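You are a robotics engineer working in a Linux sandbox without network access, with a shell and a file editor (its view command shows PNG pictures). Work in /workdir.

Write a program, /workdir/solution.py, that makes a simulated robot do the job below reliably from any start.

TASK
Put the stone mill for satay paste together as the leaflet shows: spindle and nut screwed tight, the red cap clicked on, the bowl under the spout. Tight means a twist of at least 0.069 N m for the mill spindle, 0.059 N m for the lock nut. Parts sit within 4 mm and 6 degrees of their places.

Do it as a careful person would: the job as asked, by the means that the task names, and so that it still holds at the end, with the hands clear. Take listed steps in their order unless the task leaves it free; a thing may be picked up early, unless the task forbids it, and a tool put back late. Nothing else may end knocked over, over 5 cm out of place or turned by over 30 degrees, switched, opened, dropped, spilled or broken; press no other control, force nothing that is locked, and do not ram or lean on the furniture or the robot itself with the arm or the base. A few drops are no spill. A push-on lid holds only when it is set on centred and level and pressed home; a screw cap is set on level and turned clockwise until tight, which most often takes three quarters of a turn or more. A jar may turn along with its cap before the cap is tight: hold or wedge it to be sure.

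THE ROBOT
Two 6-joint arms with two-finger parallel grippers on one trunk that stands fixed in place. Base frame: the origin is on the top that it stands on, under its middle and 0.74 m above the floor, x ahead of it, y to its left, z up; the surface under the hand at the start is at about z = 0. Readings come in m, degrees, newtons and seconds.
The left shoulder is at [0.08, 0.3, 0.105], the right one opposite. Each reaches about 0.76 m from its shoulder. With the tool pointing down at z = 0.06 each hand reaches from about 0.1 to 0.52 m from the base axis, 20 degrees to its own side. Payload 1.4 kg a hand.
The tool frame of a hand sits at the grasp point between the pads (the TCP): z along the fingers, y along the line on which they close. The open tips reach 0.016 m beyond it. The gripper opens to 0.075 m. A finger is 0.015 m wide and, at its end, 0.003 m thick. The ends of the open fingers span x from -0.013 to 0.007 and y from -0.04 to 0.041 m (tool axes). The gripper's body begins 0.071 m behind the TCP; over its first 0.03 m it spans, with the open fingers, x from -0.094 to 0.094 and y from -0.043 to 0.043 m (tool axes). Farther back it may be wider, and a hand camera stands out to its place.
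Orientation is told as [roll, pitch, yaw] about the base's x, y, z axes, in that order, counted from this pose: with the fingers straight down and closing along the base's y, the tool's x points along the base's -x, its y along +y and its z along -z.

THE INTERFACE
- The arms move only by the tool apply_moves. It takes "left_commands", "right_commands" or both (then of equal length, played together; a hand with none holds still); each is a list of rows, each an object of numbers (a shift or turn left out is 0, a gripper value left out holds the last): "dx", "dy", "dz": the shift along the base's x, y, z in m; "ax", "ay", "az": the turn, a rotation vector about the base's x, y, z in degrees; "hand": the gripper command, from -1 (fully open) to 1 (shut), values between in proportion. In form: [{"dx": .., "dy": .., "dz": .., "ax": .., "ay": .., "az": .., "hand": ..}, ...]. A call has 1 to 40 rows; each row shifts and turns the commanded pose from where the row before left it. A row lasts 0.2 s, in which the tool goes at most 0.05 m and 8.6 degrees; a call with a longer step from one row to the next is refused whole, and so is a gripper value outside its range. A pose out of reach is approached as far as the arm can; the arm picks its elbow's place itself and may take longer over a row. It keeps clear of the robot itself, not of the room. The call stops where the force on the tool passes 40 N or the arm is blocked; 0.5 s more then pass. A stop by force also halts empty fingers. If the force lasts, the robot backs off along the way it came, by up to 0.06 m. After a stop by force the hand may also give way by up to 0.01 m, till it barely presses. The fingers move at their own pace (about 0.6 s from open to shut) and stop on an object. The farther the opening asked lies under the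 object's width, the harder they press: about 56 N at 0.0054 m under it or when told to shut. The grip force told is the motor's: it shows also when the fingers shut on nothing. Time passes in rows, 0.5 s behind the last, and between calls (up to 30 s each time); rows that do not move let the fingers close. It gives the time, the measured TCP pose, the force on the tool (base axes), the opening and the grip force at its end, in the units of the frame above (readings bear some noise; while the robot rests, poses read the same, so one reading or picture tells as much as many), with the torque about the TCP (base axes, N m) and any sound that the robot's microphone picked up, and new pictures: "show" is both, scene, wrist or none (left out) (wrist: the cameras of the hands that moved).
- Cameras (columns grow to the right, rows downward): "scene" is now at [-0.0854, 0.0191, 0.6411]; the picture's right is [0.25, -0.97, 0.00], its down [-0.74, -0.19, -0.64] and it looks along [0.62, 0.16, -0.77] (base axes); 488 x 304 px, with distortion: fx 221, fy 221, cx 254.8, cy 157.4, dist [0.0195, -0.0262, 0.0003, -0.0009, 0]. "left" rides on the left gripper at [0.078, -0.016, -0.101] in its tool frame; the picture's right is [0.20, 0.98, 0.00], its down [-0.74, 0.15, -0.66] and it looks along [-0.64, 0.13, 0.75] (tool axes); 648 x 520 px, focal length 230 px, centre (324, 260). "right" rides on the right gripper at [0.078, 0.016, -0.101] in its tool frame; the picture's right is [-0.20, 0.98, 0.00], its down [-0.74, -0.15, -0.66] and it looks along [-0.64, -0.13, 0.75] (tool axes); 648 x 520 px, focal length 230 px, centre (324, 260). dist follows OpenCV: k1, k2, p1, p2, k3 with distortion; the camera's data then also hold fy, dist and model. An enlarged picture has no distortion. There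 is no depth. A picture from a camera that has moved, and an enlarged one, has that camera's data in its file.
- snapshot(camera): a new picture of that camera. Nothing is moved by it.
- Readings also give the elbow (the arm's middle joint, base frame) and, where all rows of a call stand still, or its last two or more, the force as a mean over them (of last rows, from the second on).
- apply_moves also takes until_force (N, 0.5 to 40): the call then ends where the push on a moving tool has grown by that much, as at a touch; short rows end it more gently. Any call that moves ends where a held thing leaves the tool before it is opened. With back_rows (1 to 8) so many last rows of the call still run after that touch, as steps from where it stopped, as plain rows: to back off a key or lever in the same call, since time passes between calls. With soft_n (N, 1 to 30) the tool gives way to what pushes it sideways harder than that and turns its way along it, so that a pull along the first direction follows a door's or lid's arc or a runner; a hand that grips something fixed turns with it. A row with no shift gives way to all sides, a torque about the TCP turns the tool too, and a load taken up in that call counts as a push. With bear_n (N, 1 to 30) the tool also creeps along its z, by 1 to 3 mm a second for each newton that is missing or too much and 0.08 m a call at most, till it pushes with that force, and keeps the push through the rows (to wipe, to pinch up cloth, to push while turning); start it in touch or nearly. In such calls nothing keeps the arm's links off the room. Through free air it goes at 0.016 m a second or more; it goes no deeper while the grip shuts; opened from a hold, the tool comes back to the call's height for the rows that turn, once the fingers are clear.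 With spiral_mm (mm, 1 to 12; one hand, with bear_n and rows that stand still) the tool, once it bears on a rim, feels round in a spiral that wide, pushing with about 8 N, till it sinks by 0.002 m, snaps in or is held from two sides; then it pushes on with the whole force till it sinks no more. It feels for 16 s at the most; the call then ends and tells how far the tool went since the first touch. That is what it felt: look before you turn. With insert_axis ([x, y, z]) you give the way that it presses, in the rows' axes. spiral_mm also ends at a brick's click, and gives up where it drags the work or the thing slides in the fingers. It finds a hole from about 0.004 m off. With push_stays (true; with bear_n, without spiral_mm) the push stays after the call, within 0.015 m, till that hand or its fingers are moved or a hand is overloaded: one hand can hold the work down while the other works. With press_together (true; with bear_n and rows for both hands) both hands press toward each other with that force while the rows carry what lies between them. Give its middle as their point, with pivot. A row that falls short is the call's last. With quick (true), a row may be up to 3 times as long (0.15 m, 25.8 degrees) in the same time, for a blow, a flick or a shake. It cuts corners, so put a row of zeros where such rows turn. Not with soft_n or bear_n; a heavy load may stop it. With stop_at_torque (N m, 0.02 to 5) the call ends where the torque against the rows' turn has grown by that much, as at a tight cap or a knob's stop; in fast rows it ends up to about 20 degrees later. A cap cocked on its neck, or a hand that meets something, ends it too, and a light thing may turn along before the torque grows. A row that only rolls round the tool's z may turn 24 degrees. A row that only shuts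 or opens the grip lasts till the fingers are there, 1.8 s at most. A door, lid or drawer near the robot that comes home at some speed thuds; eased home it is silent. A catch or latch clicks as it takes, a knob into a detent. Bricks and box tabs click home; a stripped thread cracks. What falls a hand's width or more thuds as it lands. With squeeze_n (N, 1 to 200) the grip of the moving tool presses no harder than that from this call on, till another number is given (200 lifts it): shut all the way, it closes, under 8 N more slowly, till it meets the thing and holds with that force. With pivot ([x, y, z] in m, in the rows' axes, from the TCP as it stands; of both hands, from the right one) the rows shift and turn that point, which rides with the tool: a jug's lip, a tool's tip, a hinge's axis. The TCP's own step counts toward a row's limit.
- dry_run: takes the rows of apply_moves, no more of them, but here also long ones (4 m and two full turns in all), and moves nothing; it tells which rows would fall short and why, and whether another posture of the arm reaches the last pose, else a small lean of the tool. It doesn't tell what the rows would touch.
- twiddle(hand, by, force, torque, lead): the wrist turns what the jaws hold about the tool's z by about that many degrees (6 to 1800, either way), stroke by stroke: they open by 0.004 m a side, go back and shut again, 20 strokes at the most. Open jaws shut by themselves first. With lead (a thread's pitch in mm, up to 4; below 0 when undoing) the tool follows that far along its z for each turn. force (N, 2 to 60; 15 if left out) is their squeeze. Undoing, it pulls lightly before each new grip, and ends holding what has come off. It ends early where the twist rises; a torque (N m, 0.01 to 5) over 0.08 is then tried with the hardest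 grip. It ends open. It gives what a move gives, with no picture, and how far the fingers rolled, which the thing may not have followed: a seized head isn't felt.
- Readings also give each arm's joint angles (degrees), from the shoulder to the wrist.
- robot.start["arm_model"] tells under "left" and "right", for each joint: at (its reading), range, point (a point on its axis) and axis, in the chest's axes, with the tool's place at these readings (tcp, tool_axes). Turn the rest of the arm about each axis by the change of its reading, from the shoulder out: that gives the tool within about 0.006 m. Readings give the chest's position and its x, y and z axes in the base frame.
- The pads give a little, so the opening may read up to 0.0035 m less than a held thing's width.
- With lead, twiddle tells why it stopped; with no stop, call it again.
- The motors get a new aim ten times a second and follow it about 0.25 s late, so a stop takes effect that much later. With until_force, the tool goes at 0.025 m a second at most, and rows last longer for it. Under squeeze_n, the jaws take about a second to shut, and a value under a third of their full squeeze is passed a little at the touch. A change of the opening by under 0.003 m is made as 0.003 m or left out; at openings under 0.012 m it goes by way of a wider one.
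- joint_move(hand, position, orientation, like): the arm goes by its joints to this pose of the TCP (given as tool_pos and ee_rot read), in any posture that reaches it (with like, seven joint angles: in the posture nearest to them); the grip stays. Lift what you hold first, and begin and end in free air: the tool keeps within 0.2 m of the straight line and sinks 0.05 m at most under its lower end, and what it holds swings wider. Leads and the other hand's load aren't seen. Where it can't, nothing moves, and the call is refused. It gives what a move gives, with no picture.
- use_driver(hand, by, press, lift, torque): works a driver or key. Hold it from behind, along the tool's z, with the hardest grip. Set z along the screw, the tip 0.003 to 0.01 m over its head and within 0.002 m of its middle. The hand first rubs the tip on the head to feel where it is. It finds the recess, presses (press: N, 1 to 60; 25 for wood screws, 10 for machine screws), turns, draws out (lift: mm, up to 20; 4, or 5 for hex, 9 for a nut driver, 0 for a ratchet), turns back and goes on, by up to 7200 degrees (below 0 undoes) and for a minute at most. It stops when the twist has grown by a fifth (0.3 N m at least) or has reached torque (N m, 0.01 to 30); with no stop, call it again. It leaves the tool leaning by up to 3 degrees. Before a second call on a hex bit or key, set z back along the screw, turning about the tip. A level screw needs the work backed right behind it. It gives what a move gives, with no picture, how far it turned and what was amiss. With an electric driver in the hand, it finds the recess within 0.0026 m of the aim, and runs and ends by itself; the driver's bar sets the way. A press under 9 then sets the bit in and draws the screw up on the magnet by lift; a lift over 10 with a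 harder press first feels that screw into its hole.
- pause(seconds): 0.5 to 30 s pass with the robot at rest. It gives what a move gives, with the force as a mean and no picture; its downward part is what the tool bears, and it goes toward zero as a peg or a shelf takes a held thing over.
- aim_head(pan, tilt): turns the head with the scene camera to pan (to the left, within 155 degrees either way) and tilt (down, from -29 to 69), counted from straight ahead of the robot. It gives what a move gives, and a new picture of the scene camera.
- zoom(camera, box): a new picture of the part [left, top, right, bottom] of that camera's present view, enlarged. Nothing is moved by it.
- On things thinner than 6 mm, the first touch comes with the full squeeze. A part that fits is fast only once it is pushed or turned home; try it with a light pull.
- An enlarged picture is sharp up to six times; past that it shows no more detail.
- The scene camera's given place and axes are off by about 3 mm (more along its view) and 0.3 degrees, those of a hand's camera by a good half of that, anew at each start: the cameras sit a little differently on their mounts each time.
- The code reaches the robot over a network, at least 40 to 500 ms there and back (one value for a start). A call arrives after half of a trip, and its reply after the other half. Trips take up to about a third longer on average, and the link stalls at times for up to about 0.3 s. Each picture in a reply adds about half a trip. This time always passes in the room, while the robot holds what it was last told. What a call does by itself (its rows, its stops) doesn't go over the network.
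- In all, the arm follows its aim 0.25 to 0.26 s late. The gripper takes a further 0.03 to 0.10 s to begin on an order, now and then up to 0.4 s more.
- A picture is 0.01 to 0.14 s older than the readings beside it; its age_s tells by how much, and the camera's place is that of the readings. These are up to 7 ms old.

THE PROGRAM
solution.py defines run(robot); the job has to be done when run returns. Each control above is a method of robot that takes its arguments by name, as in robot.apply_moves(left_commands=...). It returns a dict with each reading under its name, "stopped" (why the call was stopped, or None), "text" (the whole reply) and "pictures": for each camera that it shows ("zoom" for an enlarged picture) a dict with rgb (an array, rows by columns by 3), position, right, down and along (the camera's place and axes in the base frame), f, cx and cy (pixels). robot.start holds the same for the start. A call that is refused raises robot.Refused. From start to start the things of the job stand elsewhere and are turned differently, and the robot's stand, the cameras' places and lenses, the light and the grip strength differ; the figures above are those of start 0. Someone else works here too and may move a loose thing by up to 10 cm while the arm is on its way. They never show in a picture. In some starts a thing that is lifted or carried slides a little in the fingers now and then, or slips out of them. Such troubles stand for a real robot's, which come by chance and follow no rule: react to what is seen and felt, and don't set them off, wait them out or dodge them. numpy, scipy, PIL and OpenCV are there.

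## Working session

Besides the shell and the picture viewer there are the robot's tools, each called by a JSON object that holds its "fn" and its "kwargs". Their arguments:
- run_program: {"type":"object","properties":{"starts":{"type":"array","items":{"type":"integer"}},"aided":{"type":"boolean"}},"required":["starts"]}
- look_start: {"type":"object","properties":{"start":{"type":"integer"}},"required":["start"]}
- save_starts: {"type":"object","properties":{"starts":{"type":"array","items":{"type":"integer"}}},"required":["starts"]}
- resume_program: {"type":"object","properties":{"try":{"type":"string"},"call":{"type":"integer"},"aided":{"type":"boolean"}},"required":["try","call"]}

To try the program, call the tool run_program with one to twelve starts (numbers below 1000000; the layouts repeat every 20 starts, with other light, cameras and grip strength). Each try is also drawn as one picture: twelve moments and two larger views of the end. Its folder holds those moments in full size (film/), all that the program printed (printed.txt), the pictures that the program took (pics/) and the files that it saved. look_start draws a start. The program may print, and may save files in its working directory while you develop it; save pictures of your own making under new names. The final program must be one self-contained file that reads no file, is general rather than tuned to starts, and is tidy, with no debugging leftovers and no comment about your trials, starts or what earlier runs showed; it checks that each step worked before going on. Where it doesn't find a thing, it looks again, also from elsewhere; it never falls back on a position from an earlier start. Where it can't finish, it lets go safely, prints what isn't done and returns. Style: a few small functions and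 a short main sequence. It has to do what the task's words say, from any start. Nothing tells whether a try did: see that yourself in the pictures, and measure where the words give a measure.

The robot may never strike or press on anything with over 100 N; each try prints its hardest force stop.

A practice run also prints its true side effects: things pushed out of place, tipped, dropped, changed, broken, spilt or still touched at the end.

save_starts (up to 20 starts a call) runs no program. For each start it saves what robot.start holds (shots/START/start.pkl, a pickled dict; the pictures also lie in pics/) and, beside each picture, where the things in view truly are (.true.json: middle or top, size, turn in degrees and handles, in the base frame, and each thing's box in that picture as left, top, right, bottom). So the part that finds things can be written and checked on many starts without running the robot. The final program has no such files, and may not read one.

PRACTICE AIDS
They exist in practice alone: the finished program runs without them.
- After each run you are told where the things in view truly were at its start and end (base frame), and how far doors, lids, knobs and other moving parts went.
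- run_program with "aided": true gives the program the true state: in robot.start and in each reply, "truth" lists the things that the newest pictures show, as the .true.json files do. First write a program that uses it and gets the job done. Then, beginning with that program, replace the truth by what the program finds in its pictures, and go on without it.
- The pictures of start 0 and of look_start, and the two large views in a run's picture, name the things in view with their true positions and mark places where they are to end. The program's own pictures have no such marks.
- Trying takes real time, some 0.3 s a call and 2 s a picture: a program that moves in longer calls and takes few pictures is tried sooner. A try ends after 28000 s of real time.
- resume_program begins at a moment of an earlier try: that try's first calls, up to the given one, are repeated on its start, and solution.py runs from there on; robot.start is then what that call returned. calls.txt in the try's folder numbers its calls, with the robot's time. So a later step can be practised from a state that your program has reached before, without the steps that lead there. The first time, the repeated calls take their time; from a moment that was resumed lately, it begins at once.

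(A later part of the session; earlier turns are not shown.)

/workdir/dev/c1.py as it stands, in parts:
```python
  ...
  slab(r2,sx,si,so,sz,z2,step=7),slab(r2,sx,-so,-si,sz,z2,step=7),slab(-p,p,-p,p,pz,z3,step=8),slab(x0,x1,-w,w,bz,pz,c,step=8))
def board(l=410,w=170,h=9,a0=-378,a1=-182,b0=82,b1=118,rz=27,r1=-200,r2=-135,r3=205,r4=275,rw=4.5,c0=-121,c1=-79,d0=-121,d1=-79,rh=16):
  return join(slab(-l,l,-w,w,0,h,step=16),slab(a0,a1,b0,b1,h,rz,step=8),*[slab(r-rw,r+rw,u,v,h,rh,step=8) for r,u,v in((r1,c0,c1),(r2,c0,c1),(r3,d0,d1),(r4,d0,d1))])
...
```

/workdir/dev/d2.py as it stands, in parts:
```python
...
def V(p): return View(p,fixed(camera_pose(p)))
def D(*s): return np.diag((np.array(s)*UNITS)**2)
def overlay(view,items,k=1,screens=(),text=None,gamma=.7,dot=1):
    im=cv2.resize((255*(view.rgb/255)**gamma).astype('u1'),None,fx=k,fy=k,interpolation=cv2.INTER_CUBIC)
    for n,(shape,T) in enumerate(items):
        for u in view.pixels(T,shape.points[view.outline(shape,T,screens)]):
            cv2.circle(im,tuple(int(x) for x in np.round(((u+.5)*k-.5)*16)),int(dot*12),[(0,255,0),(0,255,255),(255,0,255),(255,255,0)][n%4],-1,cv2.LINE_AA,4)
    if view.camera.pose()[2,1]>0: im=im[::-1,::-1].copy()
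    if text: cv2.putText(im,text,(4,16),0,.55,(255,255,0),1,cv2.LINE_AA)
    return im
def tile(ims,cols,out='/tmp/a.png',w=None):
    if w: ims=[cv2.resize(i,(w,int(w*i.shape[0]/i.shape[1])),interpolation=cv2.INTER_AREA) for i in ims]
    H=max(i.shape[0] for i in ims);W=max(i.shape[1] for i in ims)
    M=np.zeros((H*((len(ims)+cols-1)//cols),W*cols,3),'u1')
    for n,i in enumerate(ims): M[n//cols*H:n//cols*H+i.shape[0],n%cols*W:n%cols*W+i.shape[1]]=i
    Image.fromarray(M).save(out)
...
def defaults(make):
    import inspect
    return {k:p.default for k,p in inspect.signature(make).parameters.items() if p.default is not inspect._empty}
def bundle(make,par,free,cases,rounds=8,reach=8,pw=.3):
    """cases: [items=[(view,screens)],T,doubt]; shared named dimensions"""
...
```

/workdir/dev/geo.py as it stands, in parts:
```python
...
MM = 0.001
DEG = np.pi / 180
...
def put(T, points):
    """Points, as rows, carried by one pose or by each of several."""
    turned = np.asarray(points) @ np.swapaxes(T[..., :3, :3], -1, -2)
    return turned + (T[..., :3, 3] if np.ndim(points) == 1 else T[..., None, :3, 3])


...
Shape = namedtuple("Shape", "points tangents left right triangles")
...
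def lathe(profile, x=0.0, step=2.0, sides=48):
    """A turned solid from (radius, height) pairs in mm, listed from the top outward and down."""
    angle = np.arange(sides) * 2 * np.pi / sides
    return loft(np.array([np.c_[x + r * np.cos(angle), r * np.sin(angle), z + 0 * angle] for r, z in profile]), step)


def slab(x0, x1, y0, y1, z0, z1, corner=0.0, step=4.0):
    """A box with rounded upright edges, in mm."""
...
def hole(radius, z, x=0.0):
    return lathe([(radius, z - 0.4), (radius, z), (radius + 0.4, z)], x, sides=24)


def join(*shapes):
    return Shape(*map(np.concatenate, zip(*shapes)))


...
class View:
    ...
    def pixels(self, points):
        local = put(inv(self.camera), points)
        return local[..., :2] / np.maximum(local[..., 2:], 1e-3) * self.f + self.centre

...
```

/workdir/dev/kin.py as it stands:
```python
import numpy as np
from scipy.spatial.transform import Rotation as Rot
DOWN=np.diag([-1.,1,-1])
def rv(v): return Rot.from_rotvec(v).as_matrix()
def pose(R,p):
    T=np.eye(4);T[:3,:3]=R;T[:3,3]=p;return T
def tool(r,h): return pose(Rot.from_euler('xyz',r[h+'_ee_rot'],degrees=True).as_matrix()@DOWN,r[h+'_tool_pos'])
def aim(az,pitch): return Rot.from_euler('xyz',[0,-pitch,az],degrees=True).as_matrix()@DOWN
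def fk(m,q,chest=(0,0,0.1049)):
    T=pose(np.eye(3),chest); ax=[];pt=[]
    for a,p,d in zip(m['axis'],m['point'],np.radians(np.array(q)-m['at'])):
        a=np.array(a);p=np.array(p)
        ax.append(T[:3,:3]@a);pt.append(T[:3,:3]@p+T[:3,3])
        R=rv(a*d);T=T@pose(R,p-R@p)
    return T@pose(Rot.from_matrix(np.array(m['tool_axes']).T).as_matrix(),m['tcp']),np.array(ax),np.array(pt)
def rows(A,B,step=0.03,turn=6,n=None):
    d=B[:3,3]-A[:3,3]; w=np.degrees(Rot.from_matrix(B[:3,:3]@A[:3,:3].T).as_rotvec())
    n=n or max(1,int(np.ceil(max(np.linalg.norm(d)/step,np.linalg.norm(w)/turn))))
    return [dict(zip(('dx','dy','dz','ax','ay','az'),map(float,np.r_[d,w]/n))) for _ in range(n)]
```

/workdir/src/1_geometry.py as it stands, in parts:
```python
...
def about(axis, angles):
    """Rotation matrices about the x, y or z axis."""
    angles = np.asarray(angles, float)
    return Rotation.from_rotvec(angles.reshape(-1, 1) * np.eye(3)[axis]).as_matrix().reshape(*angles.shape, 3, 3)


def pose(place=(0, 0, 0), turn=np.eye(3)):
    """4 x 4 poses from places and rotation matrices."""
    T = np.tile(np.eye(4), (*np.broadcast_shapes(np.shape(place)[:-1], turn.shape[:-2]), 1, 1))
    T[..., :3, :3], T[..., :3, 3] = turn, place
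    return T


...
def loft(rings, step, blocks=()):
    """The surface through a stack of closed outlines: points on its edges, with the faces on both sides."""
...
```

View /tmp/a.png

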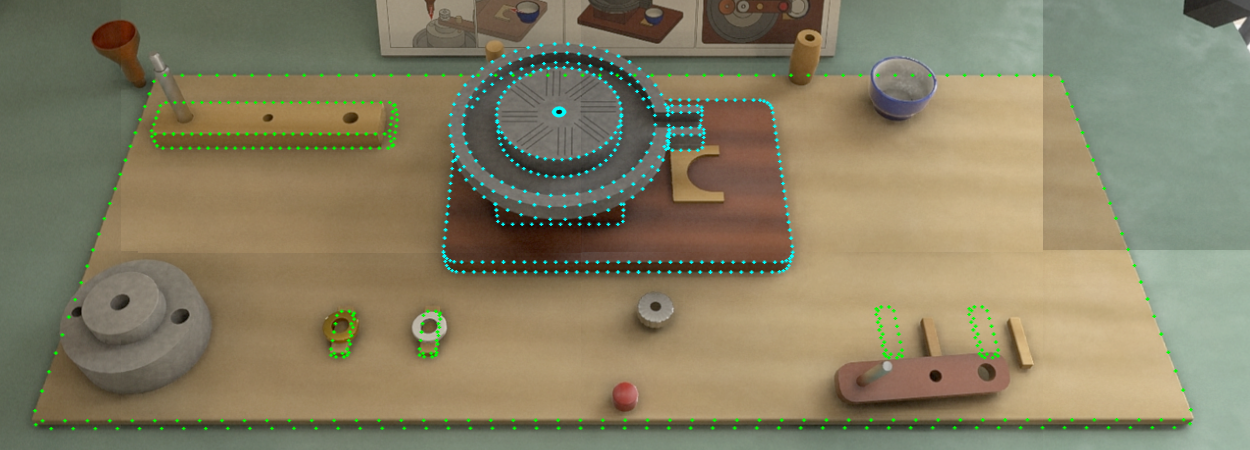

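```bash
cd /workdir && sed -i 's/a0=-378,a1=-182/a0=-384,a1=-196/; s/r3=205,r4=275,rw=4.5,c0=-121,c1=-79,d0=-121,d1=-79/r3=240,r4=308,rw=4.5,c0=-121,c1=-79,d0=-132,d1=-88/; s/if k not in(.l.,)\]/if k not in("l","h","rz","rh")]/' dev/c1.py && cat >> dev/c1.py <<'E'
  out=pickle.load(open('dev/calib.pkl','rb')) if 0 else None
E
python3 dev/c1.py; sed -n 1,40p dev/a6.py
```

```text
w=169.64(0.19), a0=-385.93(0.34), a1=-195.56(0.28), b0=82.72(0.21), b1=118.79(0.27), r1=-200.41(0.35), r2=-135.67(0.36), r3=237.17(0.32), r4=309.88(0.35), rw=5.71(0.13), c0=-119.67(0.30), c1=-84.21(0.46), d0=-130.11(0.40), d1=-88.88(0.73)
scores [0.71 0.75 0.74 0.67 0.72 0.66 0.67 0.7  0.74 0.69]
[-40.16  39.36 100.25   0.04  -0.01  -0.07]
[-39.94  38.36 101.6   -0.02   0.09   0.05]
[-40.1   39.33 100.61  -0.03   0.05   0.04]
[-40.27  38.72 101.1   -0.02   0.06   0.02]
[-40.35  39.6  100.45   0.02  -0.16  -0.12]
[-40.3   39.41 100.66  -0.08  -0.06  -0.03]
[-40.05  39.41 100.28  -0.05  -0.03   0.01]
[-40.26  39.29 100.3    0.02  -0.05  -0.11]
[-40.17  39.55 100.06   0.01  -0.    -0.05]
[-40.06  39.17 100.83  -0.01   0.02   0.03]
from dbg import *
import kin
out=pickle.load(open('dev/calib.pkl','rb'))
J6=[0,1,3,4,5,6]
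from collections import defaultdict
G=defaultdict(list)
for s,h,T0,r,m,F,cam in out:
    Tr=kin.tool(r,h); Tt=T0@inv(F.pose)@Tr
    q=np.array(r[h+'_joint angles']); _,ax,pt=kin.fk(m,q)
    J=np.c_[np.cross(ax,Tr[:3,3]-pt),ax][J6].T
    g=gap(Tr,Tt); d=np.linalg.solve(J,g)/DEG
    G[s,h].append((q[J6],d,g,F.score))
for k,L in G.items():
    D=np.array([l[1] for l in L]); g=np.array([show(l[2]) for l in L])
    print(k,'mean',D.mean(0),'sd',D.std(0),'| pose',g.mean(0).round(1),g.std(0).round(1))
for k in [(0,'left'),(1,'right')]:
    prev=None
    for q,d,g,sc in G[k]:
        print(q.round(0),d, '' if prev is None else np.sign(q-prev).astype(int)); prev=q
```

View /tmp/a.png

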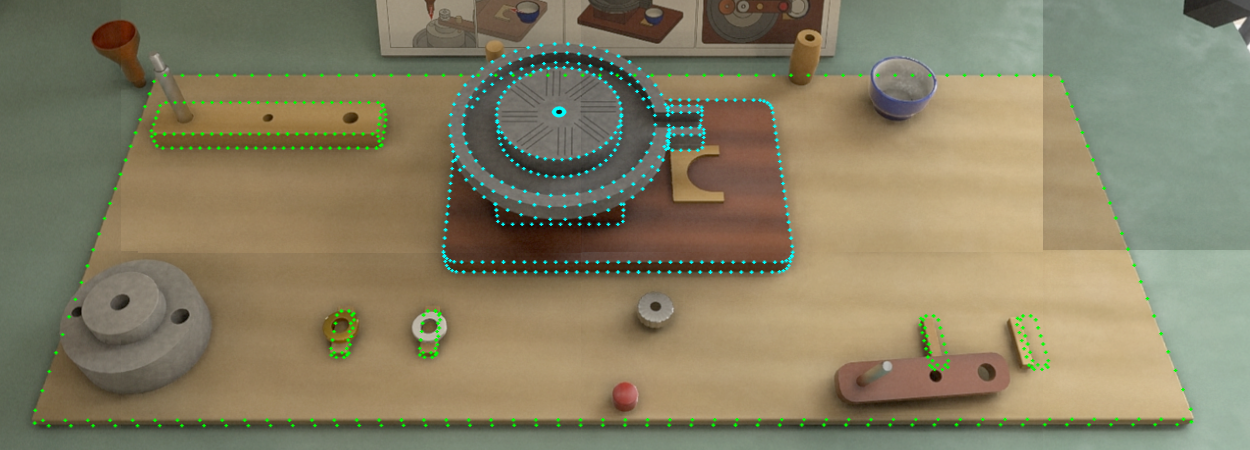

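```bash
cd /workdir && cat > dev/c2.py <<'E'
import geo,pickle,numpy as np
out=pickle.load(open('dev/calib.pkl','rb'))
from c1 import *
def mill(r0=47,z1=-19.7,r1=73,z2=-8.9,r2=83.1,z3=-24.2,sx=109,si=7.8,so=15,sz=-26.5,p=47,pc=1,pz=-76,x0=-90,x1=180,w=85,bz=-89.7,c=11,ux0=93,ux1=135,uo=28.5,ui=20,uz=-72,ub=105,sf=-19.7):
  return join(lathe([(0,0),(r0,0),(r0,z1),(r1,z1),(r1,z2),(r2,z2),(r2,z3),(0,z3)],step=12),hole(3.9,0.01),
  slab(r2,sx,si,so,sz,z2,step=7),slab(r2,sx,-so,-si,sz,z2,step=7),slab(-p,p,-p,p,pz,z3,step=8),slab(x0,x1,-w,w,bz,pz,c,step=8),
  slab(ux0,ux1,ui,uo,pz,uz,step=8),slab(ux0,ux1,-uo,-ui,pz,uz,step=8))
cm=[]
for s,h,T0,r,m,F,cam in out:
    if F.score>.6: cm.append([[(V(r['pictures'][h]),())],F.pose,D(4,4,4,2,2,2)])
cm=cm[::2]; print(len(cm))
par=defaults(mill); par=bundle(mill,par,[k for k in par if k not in('x1','x0','pc','ub','sf')],cm,reach=5)
ims=[]
for c in cm[::9][:6]:
    v=c[0][0][0]; im=overlay(v,[(mill(**par),c[1])],2,dot=1.2); px=(v.size-v.pixels(c[1],np.array([.03,0,-.04])))*2
    ims.append(cv2.getRectSubPix(im,(640,440),tuple(px)))
tile(ims,3)
E
python3 dev/c2.py
```

```text
Traceback (most recent call last):
  File "/workdir/dev/c2.py", line 10, in <module>
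    if F.score>.6: cm.append([[(V(r['pictures'][h]),())],F.pose,D(4,4,4,2,2,2)])
                                  ~^^^^^^^^^^^^
KeyError: 'pictures'
```

View /tmp/a.png

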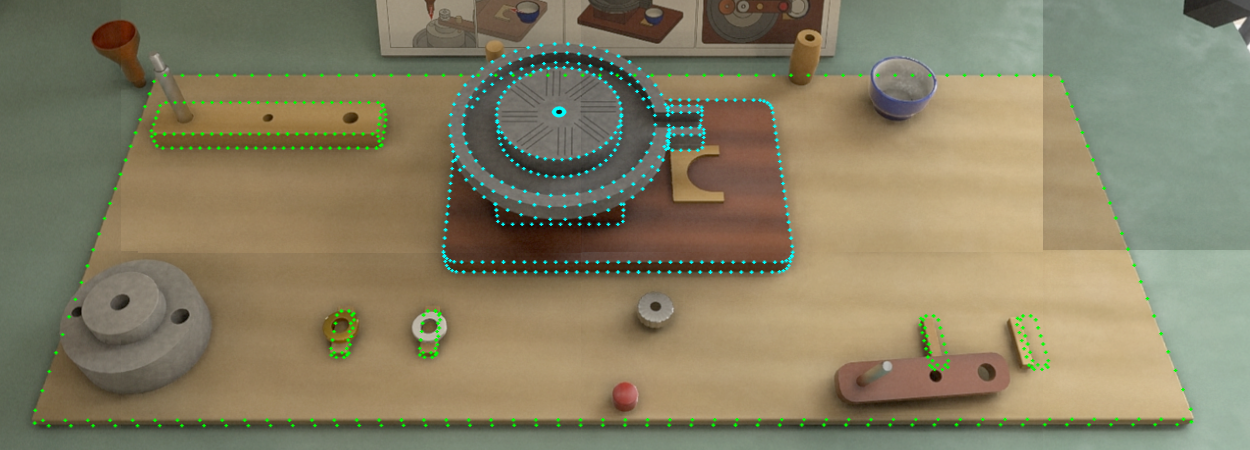

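```bash
cd /workdir && python3 - <<'E'
s=open('dev/c2.py').read()
s=s.replace("cm=[]\n","cm=[]\nlogs={s:{r['clock']:r for t,r in pickle.load(open(f'runs/007_start{s}/log.pkl','rb')) if t.startswith('calib')} for s in (0,1,2,6)}\n").replace("V(r['pictures'][h])","V(logs[s][r['clock']]['pictures'][h])")
open('dev/c2.py','w').write(s)
E
rm /tmp/a.png; python3 dev/c2.py
```

```text
63
r0=46.87(0.07), z1=-19.63(0.12), r1=72.91(0.08), z2=-8.84(0.08), r2=83.07(0.08), z3=-23.90(0.15), sx=108.78(0.16), si=7.77(0.15), so=15.11(0.14), sz=-26.59(0.28), p=48.69(0.11), pz=-75.89(0.12), w=85.01(0.09), bz=-89.49(0.19), c=10.64(0.30), ux0=89.72(0.19), ux1=130.81(0.23), uo=29.20(0.13), ui=19.55(0.21), uz=-71.75(0.19)
scores [0.79 0.66 0.67 0.79 0.71 0.82 0.78 0.78 0.73 0.8  0.82 0.72 0.68 0.78 0.66 0.68 0.72 0.86 0.83 0.84 0.81 0.82 0.8  0.9 ]
```

View /tmp/a.png

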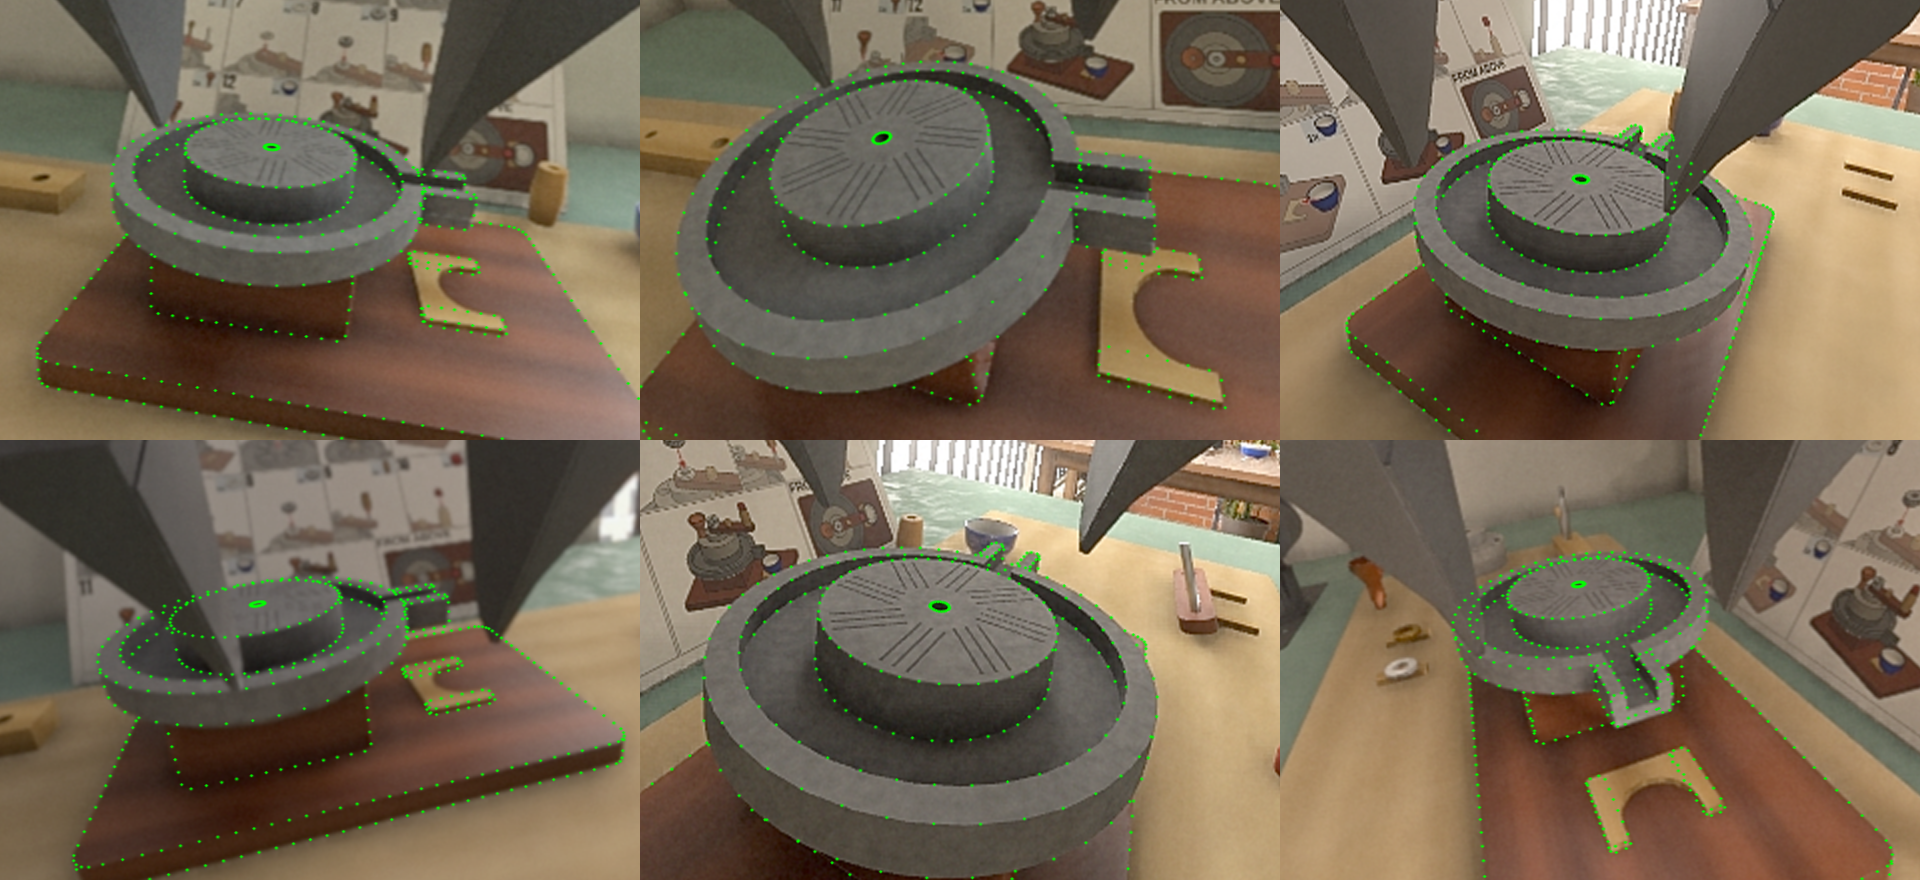

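```bash
cd /workdir && cat >> dev/c2.py <<'E'
def seat(x=121,r=19.7,z=-71.8):
    h=hole(r,z,x); k=h.points[:,0]<(x-2)*MM
    return join(mill(**par),Shape(*[a[k] for a in h[:4]],h.triangles,h.blocks))
bundle(seat,defaults(seat),['x','r'],cm,reach=5)
E
python3 dev/c2.py | tail -2
cat > src/3_models.py <<'E'
# ---------------------------------------------------------------- the kit and the robot

def ring(inner, outer, height, edge):
    return lathe([(inner, height / 2), (inner, height), (outer - edge, height), (outer, height - edge), (outer, edge),
                  (outer - edge, 0), (inner, 0), (inner, height / 2)])


# The mill's origin is the top middle of the lower stone, the board's the middle of its underside; x runs along the spout.
MILL = join(lathe([(0, 0), (46.9, 0), (46.9, -19.7), (72.9, -19.7), (72.9, -8.9), (83, -8.9), (83, -24), (0, -24)], step=12),
            hole(3.9, 0.01), slab(-49, 49, -49, 49, -76, -24, step=8), slab(-90, 180, -85, 85, -89.6, -76, 10.6, step=8),
            *[slab(83, 108.8, y, y + 7.3, -26.6, -8.9, step=7) for y in (-15.1, 7.8)],
            *[slab(89.7, 130.8, y, y + 9.6, -76, -71.8, step=8) for y in (-29.2, 19.6)])
BOARD = join(slab(-410, 410, -170, 170, 0, 9, step=12), slab(-385.5, -195.5, 82, 118, 9, 27, step=6),
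             *[slab(x - 6, x + 6, -120, -80, 9, 16, step=8) for x in (-200, -135)],
             *[slab(x - 4, x + 4, -132, -88, 9, 16, step=8) for x in (235, 302)])
BOARD_TOP, MILL_TOP = 9 * MM, 99 * MM


class Part(Body):
    """A part to be fitted. Its origin is the middle of its underside, its z its axis."""

    def __init__(self, name, shape, hold, width, seat, entry, squeeze=40):
        super().__init__(name, shape)
        self.hold, self.seat = np.multiply(hold, MM), pose(np.multiply(seat, MM))
        self.width, self.entry, self.squeeze = width * MM, entry * MM, squeeze
        self.height = shape.points[:, 2].max()


def kit():
    """The parts in the leaflet's order: shape, point and width to grip, seat on the mill, and way down onto the seat."""
    return [
        Part("spindle", lathe([(0, 92), (3, 92), (4, 91), (4, 77), (5, 77), (6, 76), (6, 12), (4, 12), (4, 1), (3, 0), (0, 0)], step=3),
             (0, 0, 45), 12, (0, 0, -12), 12),
        Part("brass ring", ring(6.5, 13, 5, 0.7), (0, 0, 5.2), 26, (0, 0, 0), 80),
        Part("upper stone", join(lathe([(0, 49), (25.8, 49), (25.8, 33), (47, 33), (47, 0), (0, 0)], step=7),
                                 hole(6.6, 49), hole(5.1, 33, 38), hole(6.5, 33, -37)), (0, 0, 42), 51.6, (0, 0, 5), 75, 200),
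        Part("crank arm", join(slab(-16, 106, -14, 14, 0, 12, 10), hole(6.5, 12), hole(4.4, 12, 38),
                               lathe([(0, 69), (3, 69), (4, 68), (4, 12)], 90, 3, 24)), (19, 0, 7), 28, (0, 0, 54), 26),
        Part("drive peg", lathe([(0, 53), (6.8, 53), (8, 51.8), (8, 38.2), (6.8, 37), (4, 37), (4, 1.5), (2.5, 0), (0, 0)]),
             (0, 0, 45), 16, (38, 0, 29), 37),
        Part("white washer", ring(6.5, 12.5, 4, 0.5), (0, 0, 5.2), 25, (0, 0, 66), 14),
        Part("lock nut", ring(4.2, 13.2, 14, 0.8), (0, 0, 10), 26.4, (0, 0, 70), 10),
        Part("crank grip", lathe([(4.45, 24), (4.45, 48), (9.1, 48), (10.3, 46.8), (12, 34), (12, 14), (10.3, 1.2), (9.1, 0), (4.45, 0), (4.45, 24)]),
             (0, 0, 24), 24, (90, 0, 66), 57),
        Part("red cap", lathe([(0, 14), (7.5, 13.3), (9, 12), (9, 0.7), (8.3, 0), (4, 0), (4, 8), (0, 8)]), (0, 0, 7), 18, (90, 0, 115), 8),
        Part("feed hopper", lathe([(4, 30), (17, 60), (18.5, 60), (18.5, 51), (8, 31), (7.6, 11), (5.7, 11), (5.7, 3), (4, 0), (3, 0), (3, 20)]),
             (0, 0, 56), 37, (-37, 0, 27), 11, 15),
        Part("bowl", lathe([(0, 7), (20, 10), (25.7, 32), (28, 32), (26.4, 16), (24.5, 12), (18.7, 5), (18.7, 0), (0, 0)], step=4),
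             (0, 0, 27), 56, (121, 0, -76), 5, 15)]


DOWN = np.diag([-1.0, 1.0, -1.0])
SHOULDER, UPPER_ARM, FOREARM, WRIST_LINK = np.array([0.02, 0, 0.1049]), 0.264, 0.2523, 0.074
LIMITS = np.array([[-140, -28, 30, -11.8, -88, -118], [140, 165, 170, 164, 88, 118]]) * DEG
# In the tool's frame: where the wrist's axes meet, and the point of the pads that pinches.
WRIST, PINCH = np.array([-44, 0, -166.3]) * MM, np.array([4, 0, 12.3]) * MM
WIDEST = 75 * MM
# Cuts through a finger from its tip up: z, x of its back, y of its inner and outer face. Its front is at x = 7.
FINGER = np.array([(16.2, -3.3, 0, 2.7), (7.8, -11.9, 0, 4.3), (-10.9, -28.8, 0.85, 7.5), (-52.7, -66.2, 3.45, 25.1), (-58, -66, 4, 25.5)])
CARRIAGE = slab(-80, -25, -55, 55, -100, -51)
# Balls that cover the gripper's body and the left hand's camera: x, y, z, radius.
BALLS = np.array([(x, y, -78, 24) for x in (-70, -42, -14) for y in (-38, 0, 38)] + [(-44, 0, z, 34) for z in (-115, -145, -175)]
                 + [(86, -17, -110, 21), (55, -12, -135, 14), (20, -6, -150, 14)]) * MM


def fingers(opening):
    half = opening / MM / 2
    rings = np.array([[(7, half + near, z), (7, half + far, z), (back, half + far, z), (back, half + near, z)] for z, back, near, far in FINGER])
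    rings = np.r_[[0 * rings[0] + rings[0].mean(0)], rings]
    return join(loft(rings, 3), loft(rings[:, ::-1] * (1, -1, 1), 3))


def finger_balls(opening):
    balls = []
    for z in (14.7, 10, 4, -3, -11, -21, -33, -47):
        back, near, far = (np.interp(-z, -FINGER[:, 0], column) for column in FINGER.T[1:])
        radius = (far - near) / 2
        balls += [(x, side * (opening / MM / 2 + near + radius), z, radius) for x in np.linspace(back + radius, 7 - radius, 4) for side in (1, -1)]
    return np.array(balls) * MM


def aim(heading, lean):
    """The tool's orientation with level jaws, the fingers leaning from straight down toward the heading."""
    return about(2, heading) @ about(1, -np.asarray(lean)) @ DOWN


def joints(T):
    """Joint angles for tool poses over the arm's foot: swing, upper arm, elbow, wrist pitch, wrist yaw, roll."""
    x, y, z = np.moveaxis(put(T, WRIST), -1, 0)
    R = about(2, -np.arctan2(y, x)) @ T[..., :3, :3]
    pitch = np.arctan2(R[..., 0, 2], -R[..., 2, 2])
    R = about(1, pitch) @ R
    out, up = np.hypot(x, y) - SHOULDER[0] - WRIST_LINK * np.sin(pitch), z - SHOULDER[2] + WRIST_LINK * np.cos(pitch)
    elbow = np.arccos(np.clip((UPPER_ARM ** 2 + FOREARM ** 2 - out ** 2 - up ** 2) / (2 * UPPER_ARM * FOREARM), -1, 1))
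    lift = np.arctan2(up, out) + np.arctan2(FOREARM * np.sin(elbow), UPPER_ARM - FOREARM * np.cos(elbow))
    return np.stack([np.arctan2(y, x), lift, elbow, pitch - lift - elbow + np.pi, np.arcsin(R[..., 1, 2].clip(-1, 1)),
                     np.arctan2(R[..., 0, 1], -R[..., 0, 0])], -1)


def links(q):
    """The frames of the six joints, and the tool's pose, over the arm's foot."""
    q = np.moveaxis(q, -1, 0)
    steps = [pose(turn=about(2, q[0])), pose(SHOULDER, about(1, -q[1])), pose((UPPER_ARM, 0, 0), about(1, np.pi - q[2])),
             pose((FOREARM, 0, 0), about(1, -q[3])), pose((0, 0, -WRIST_LINK), about(0, q[4])), pose(turn=DOWN @ about(2, q[5])), pose(-WRIST)]
    return list(accumulate(steps, np.matmul))


E
```

```text
x=122.56(0.32), r=20.02(0.24)
scores [0.81 0.66 0.67 0.79 0.68 0.81 0.78 0.78 0.74 0.81 0.83 0.73 0.69 0.79 0.67 0.7  0.71 0.86 0.83 0.84 0.81 0.83 0.8  0.9 ]
```

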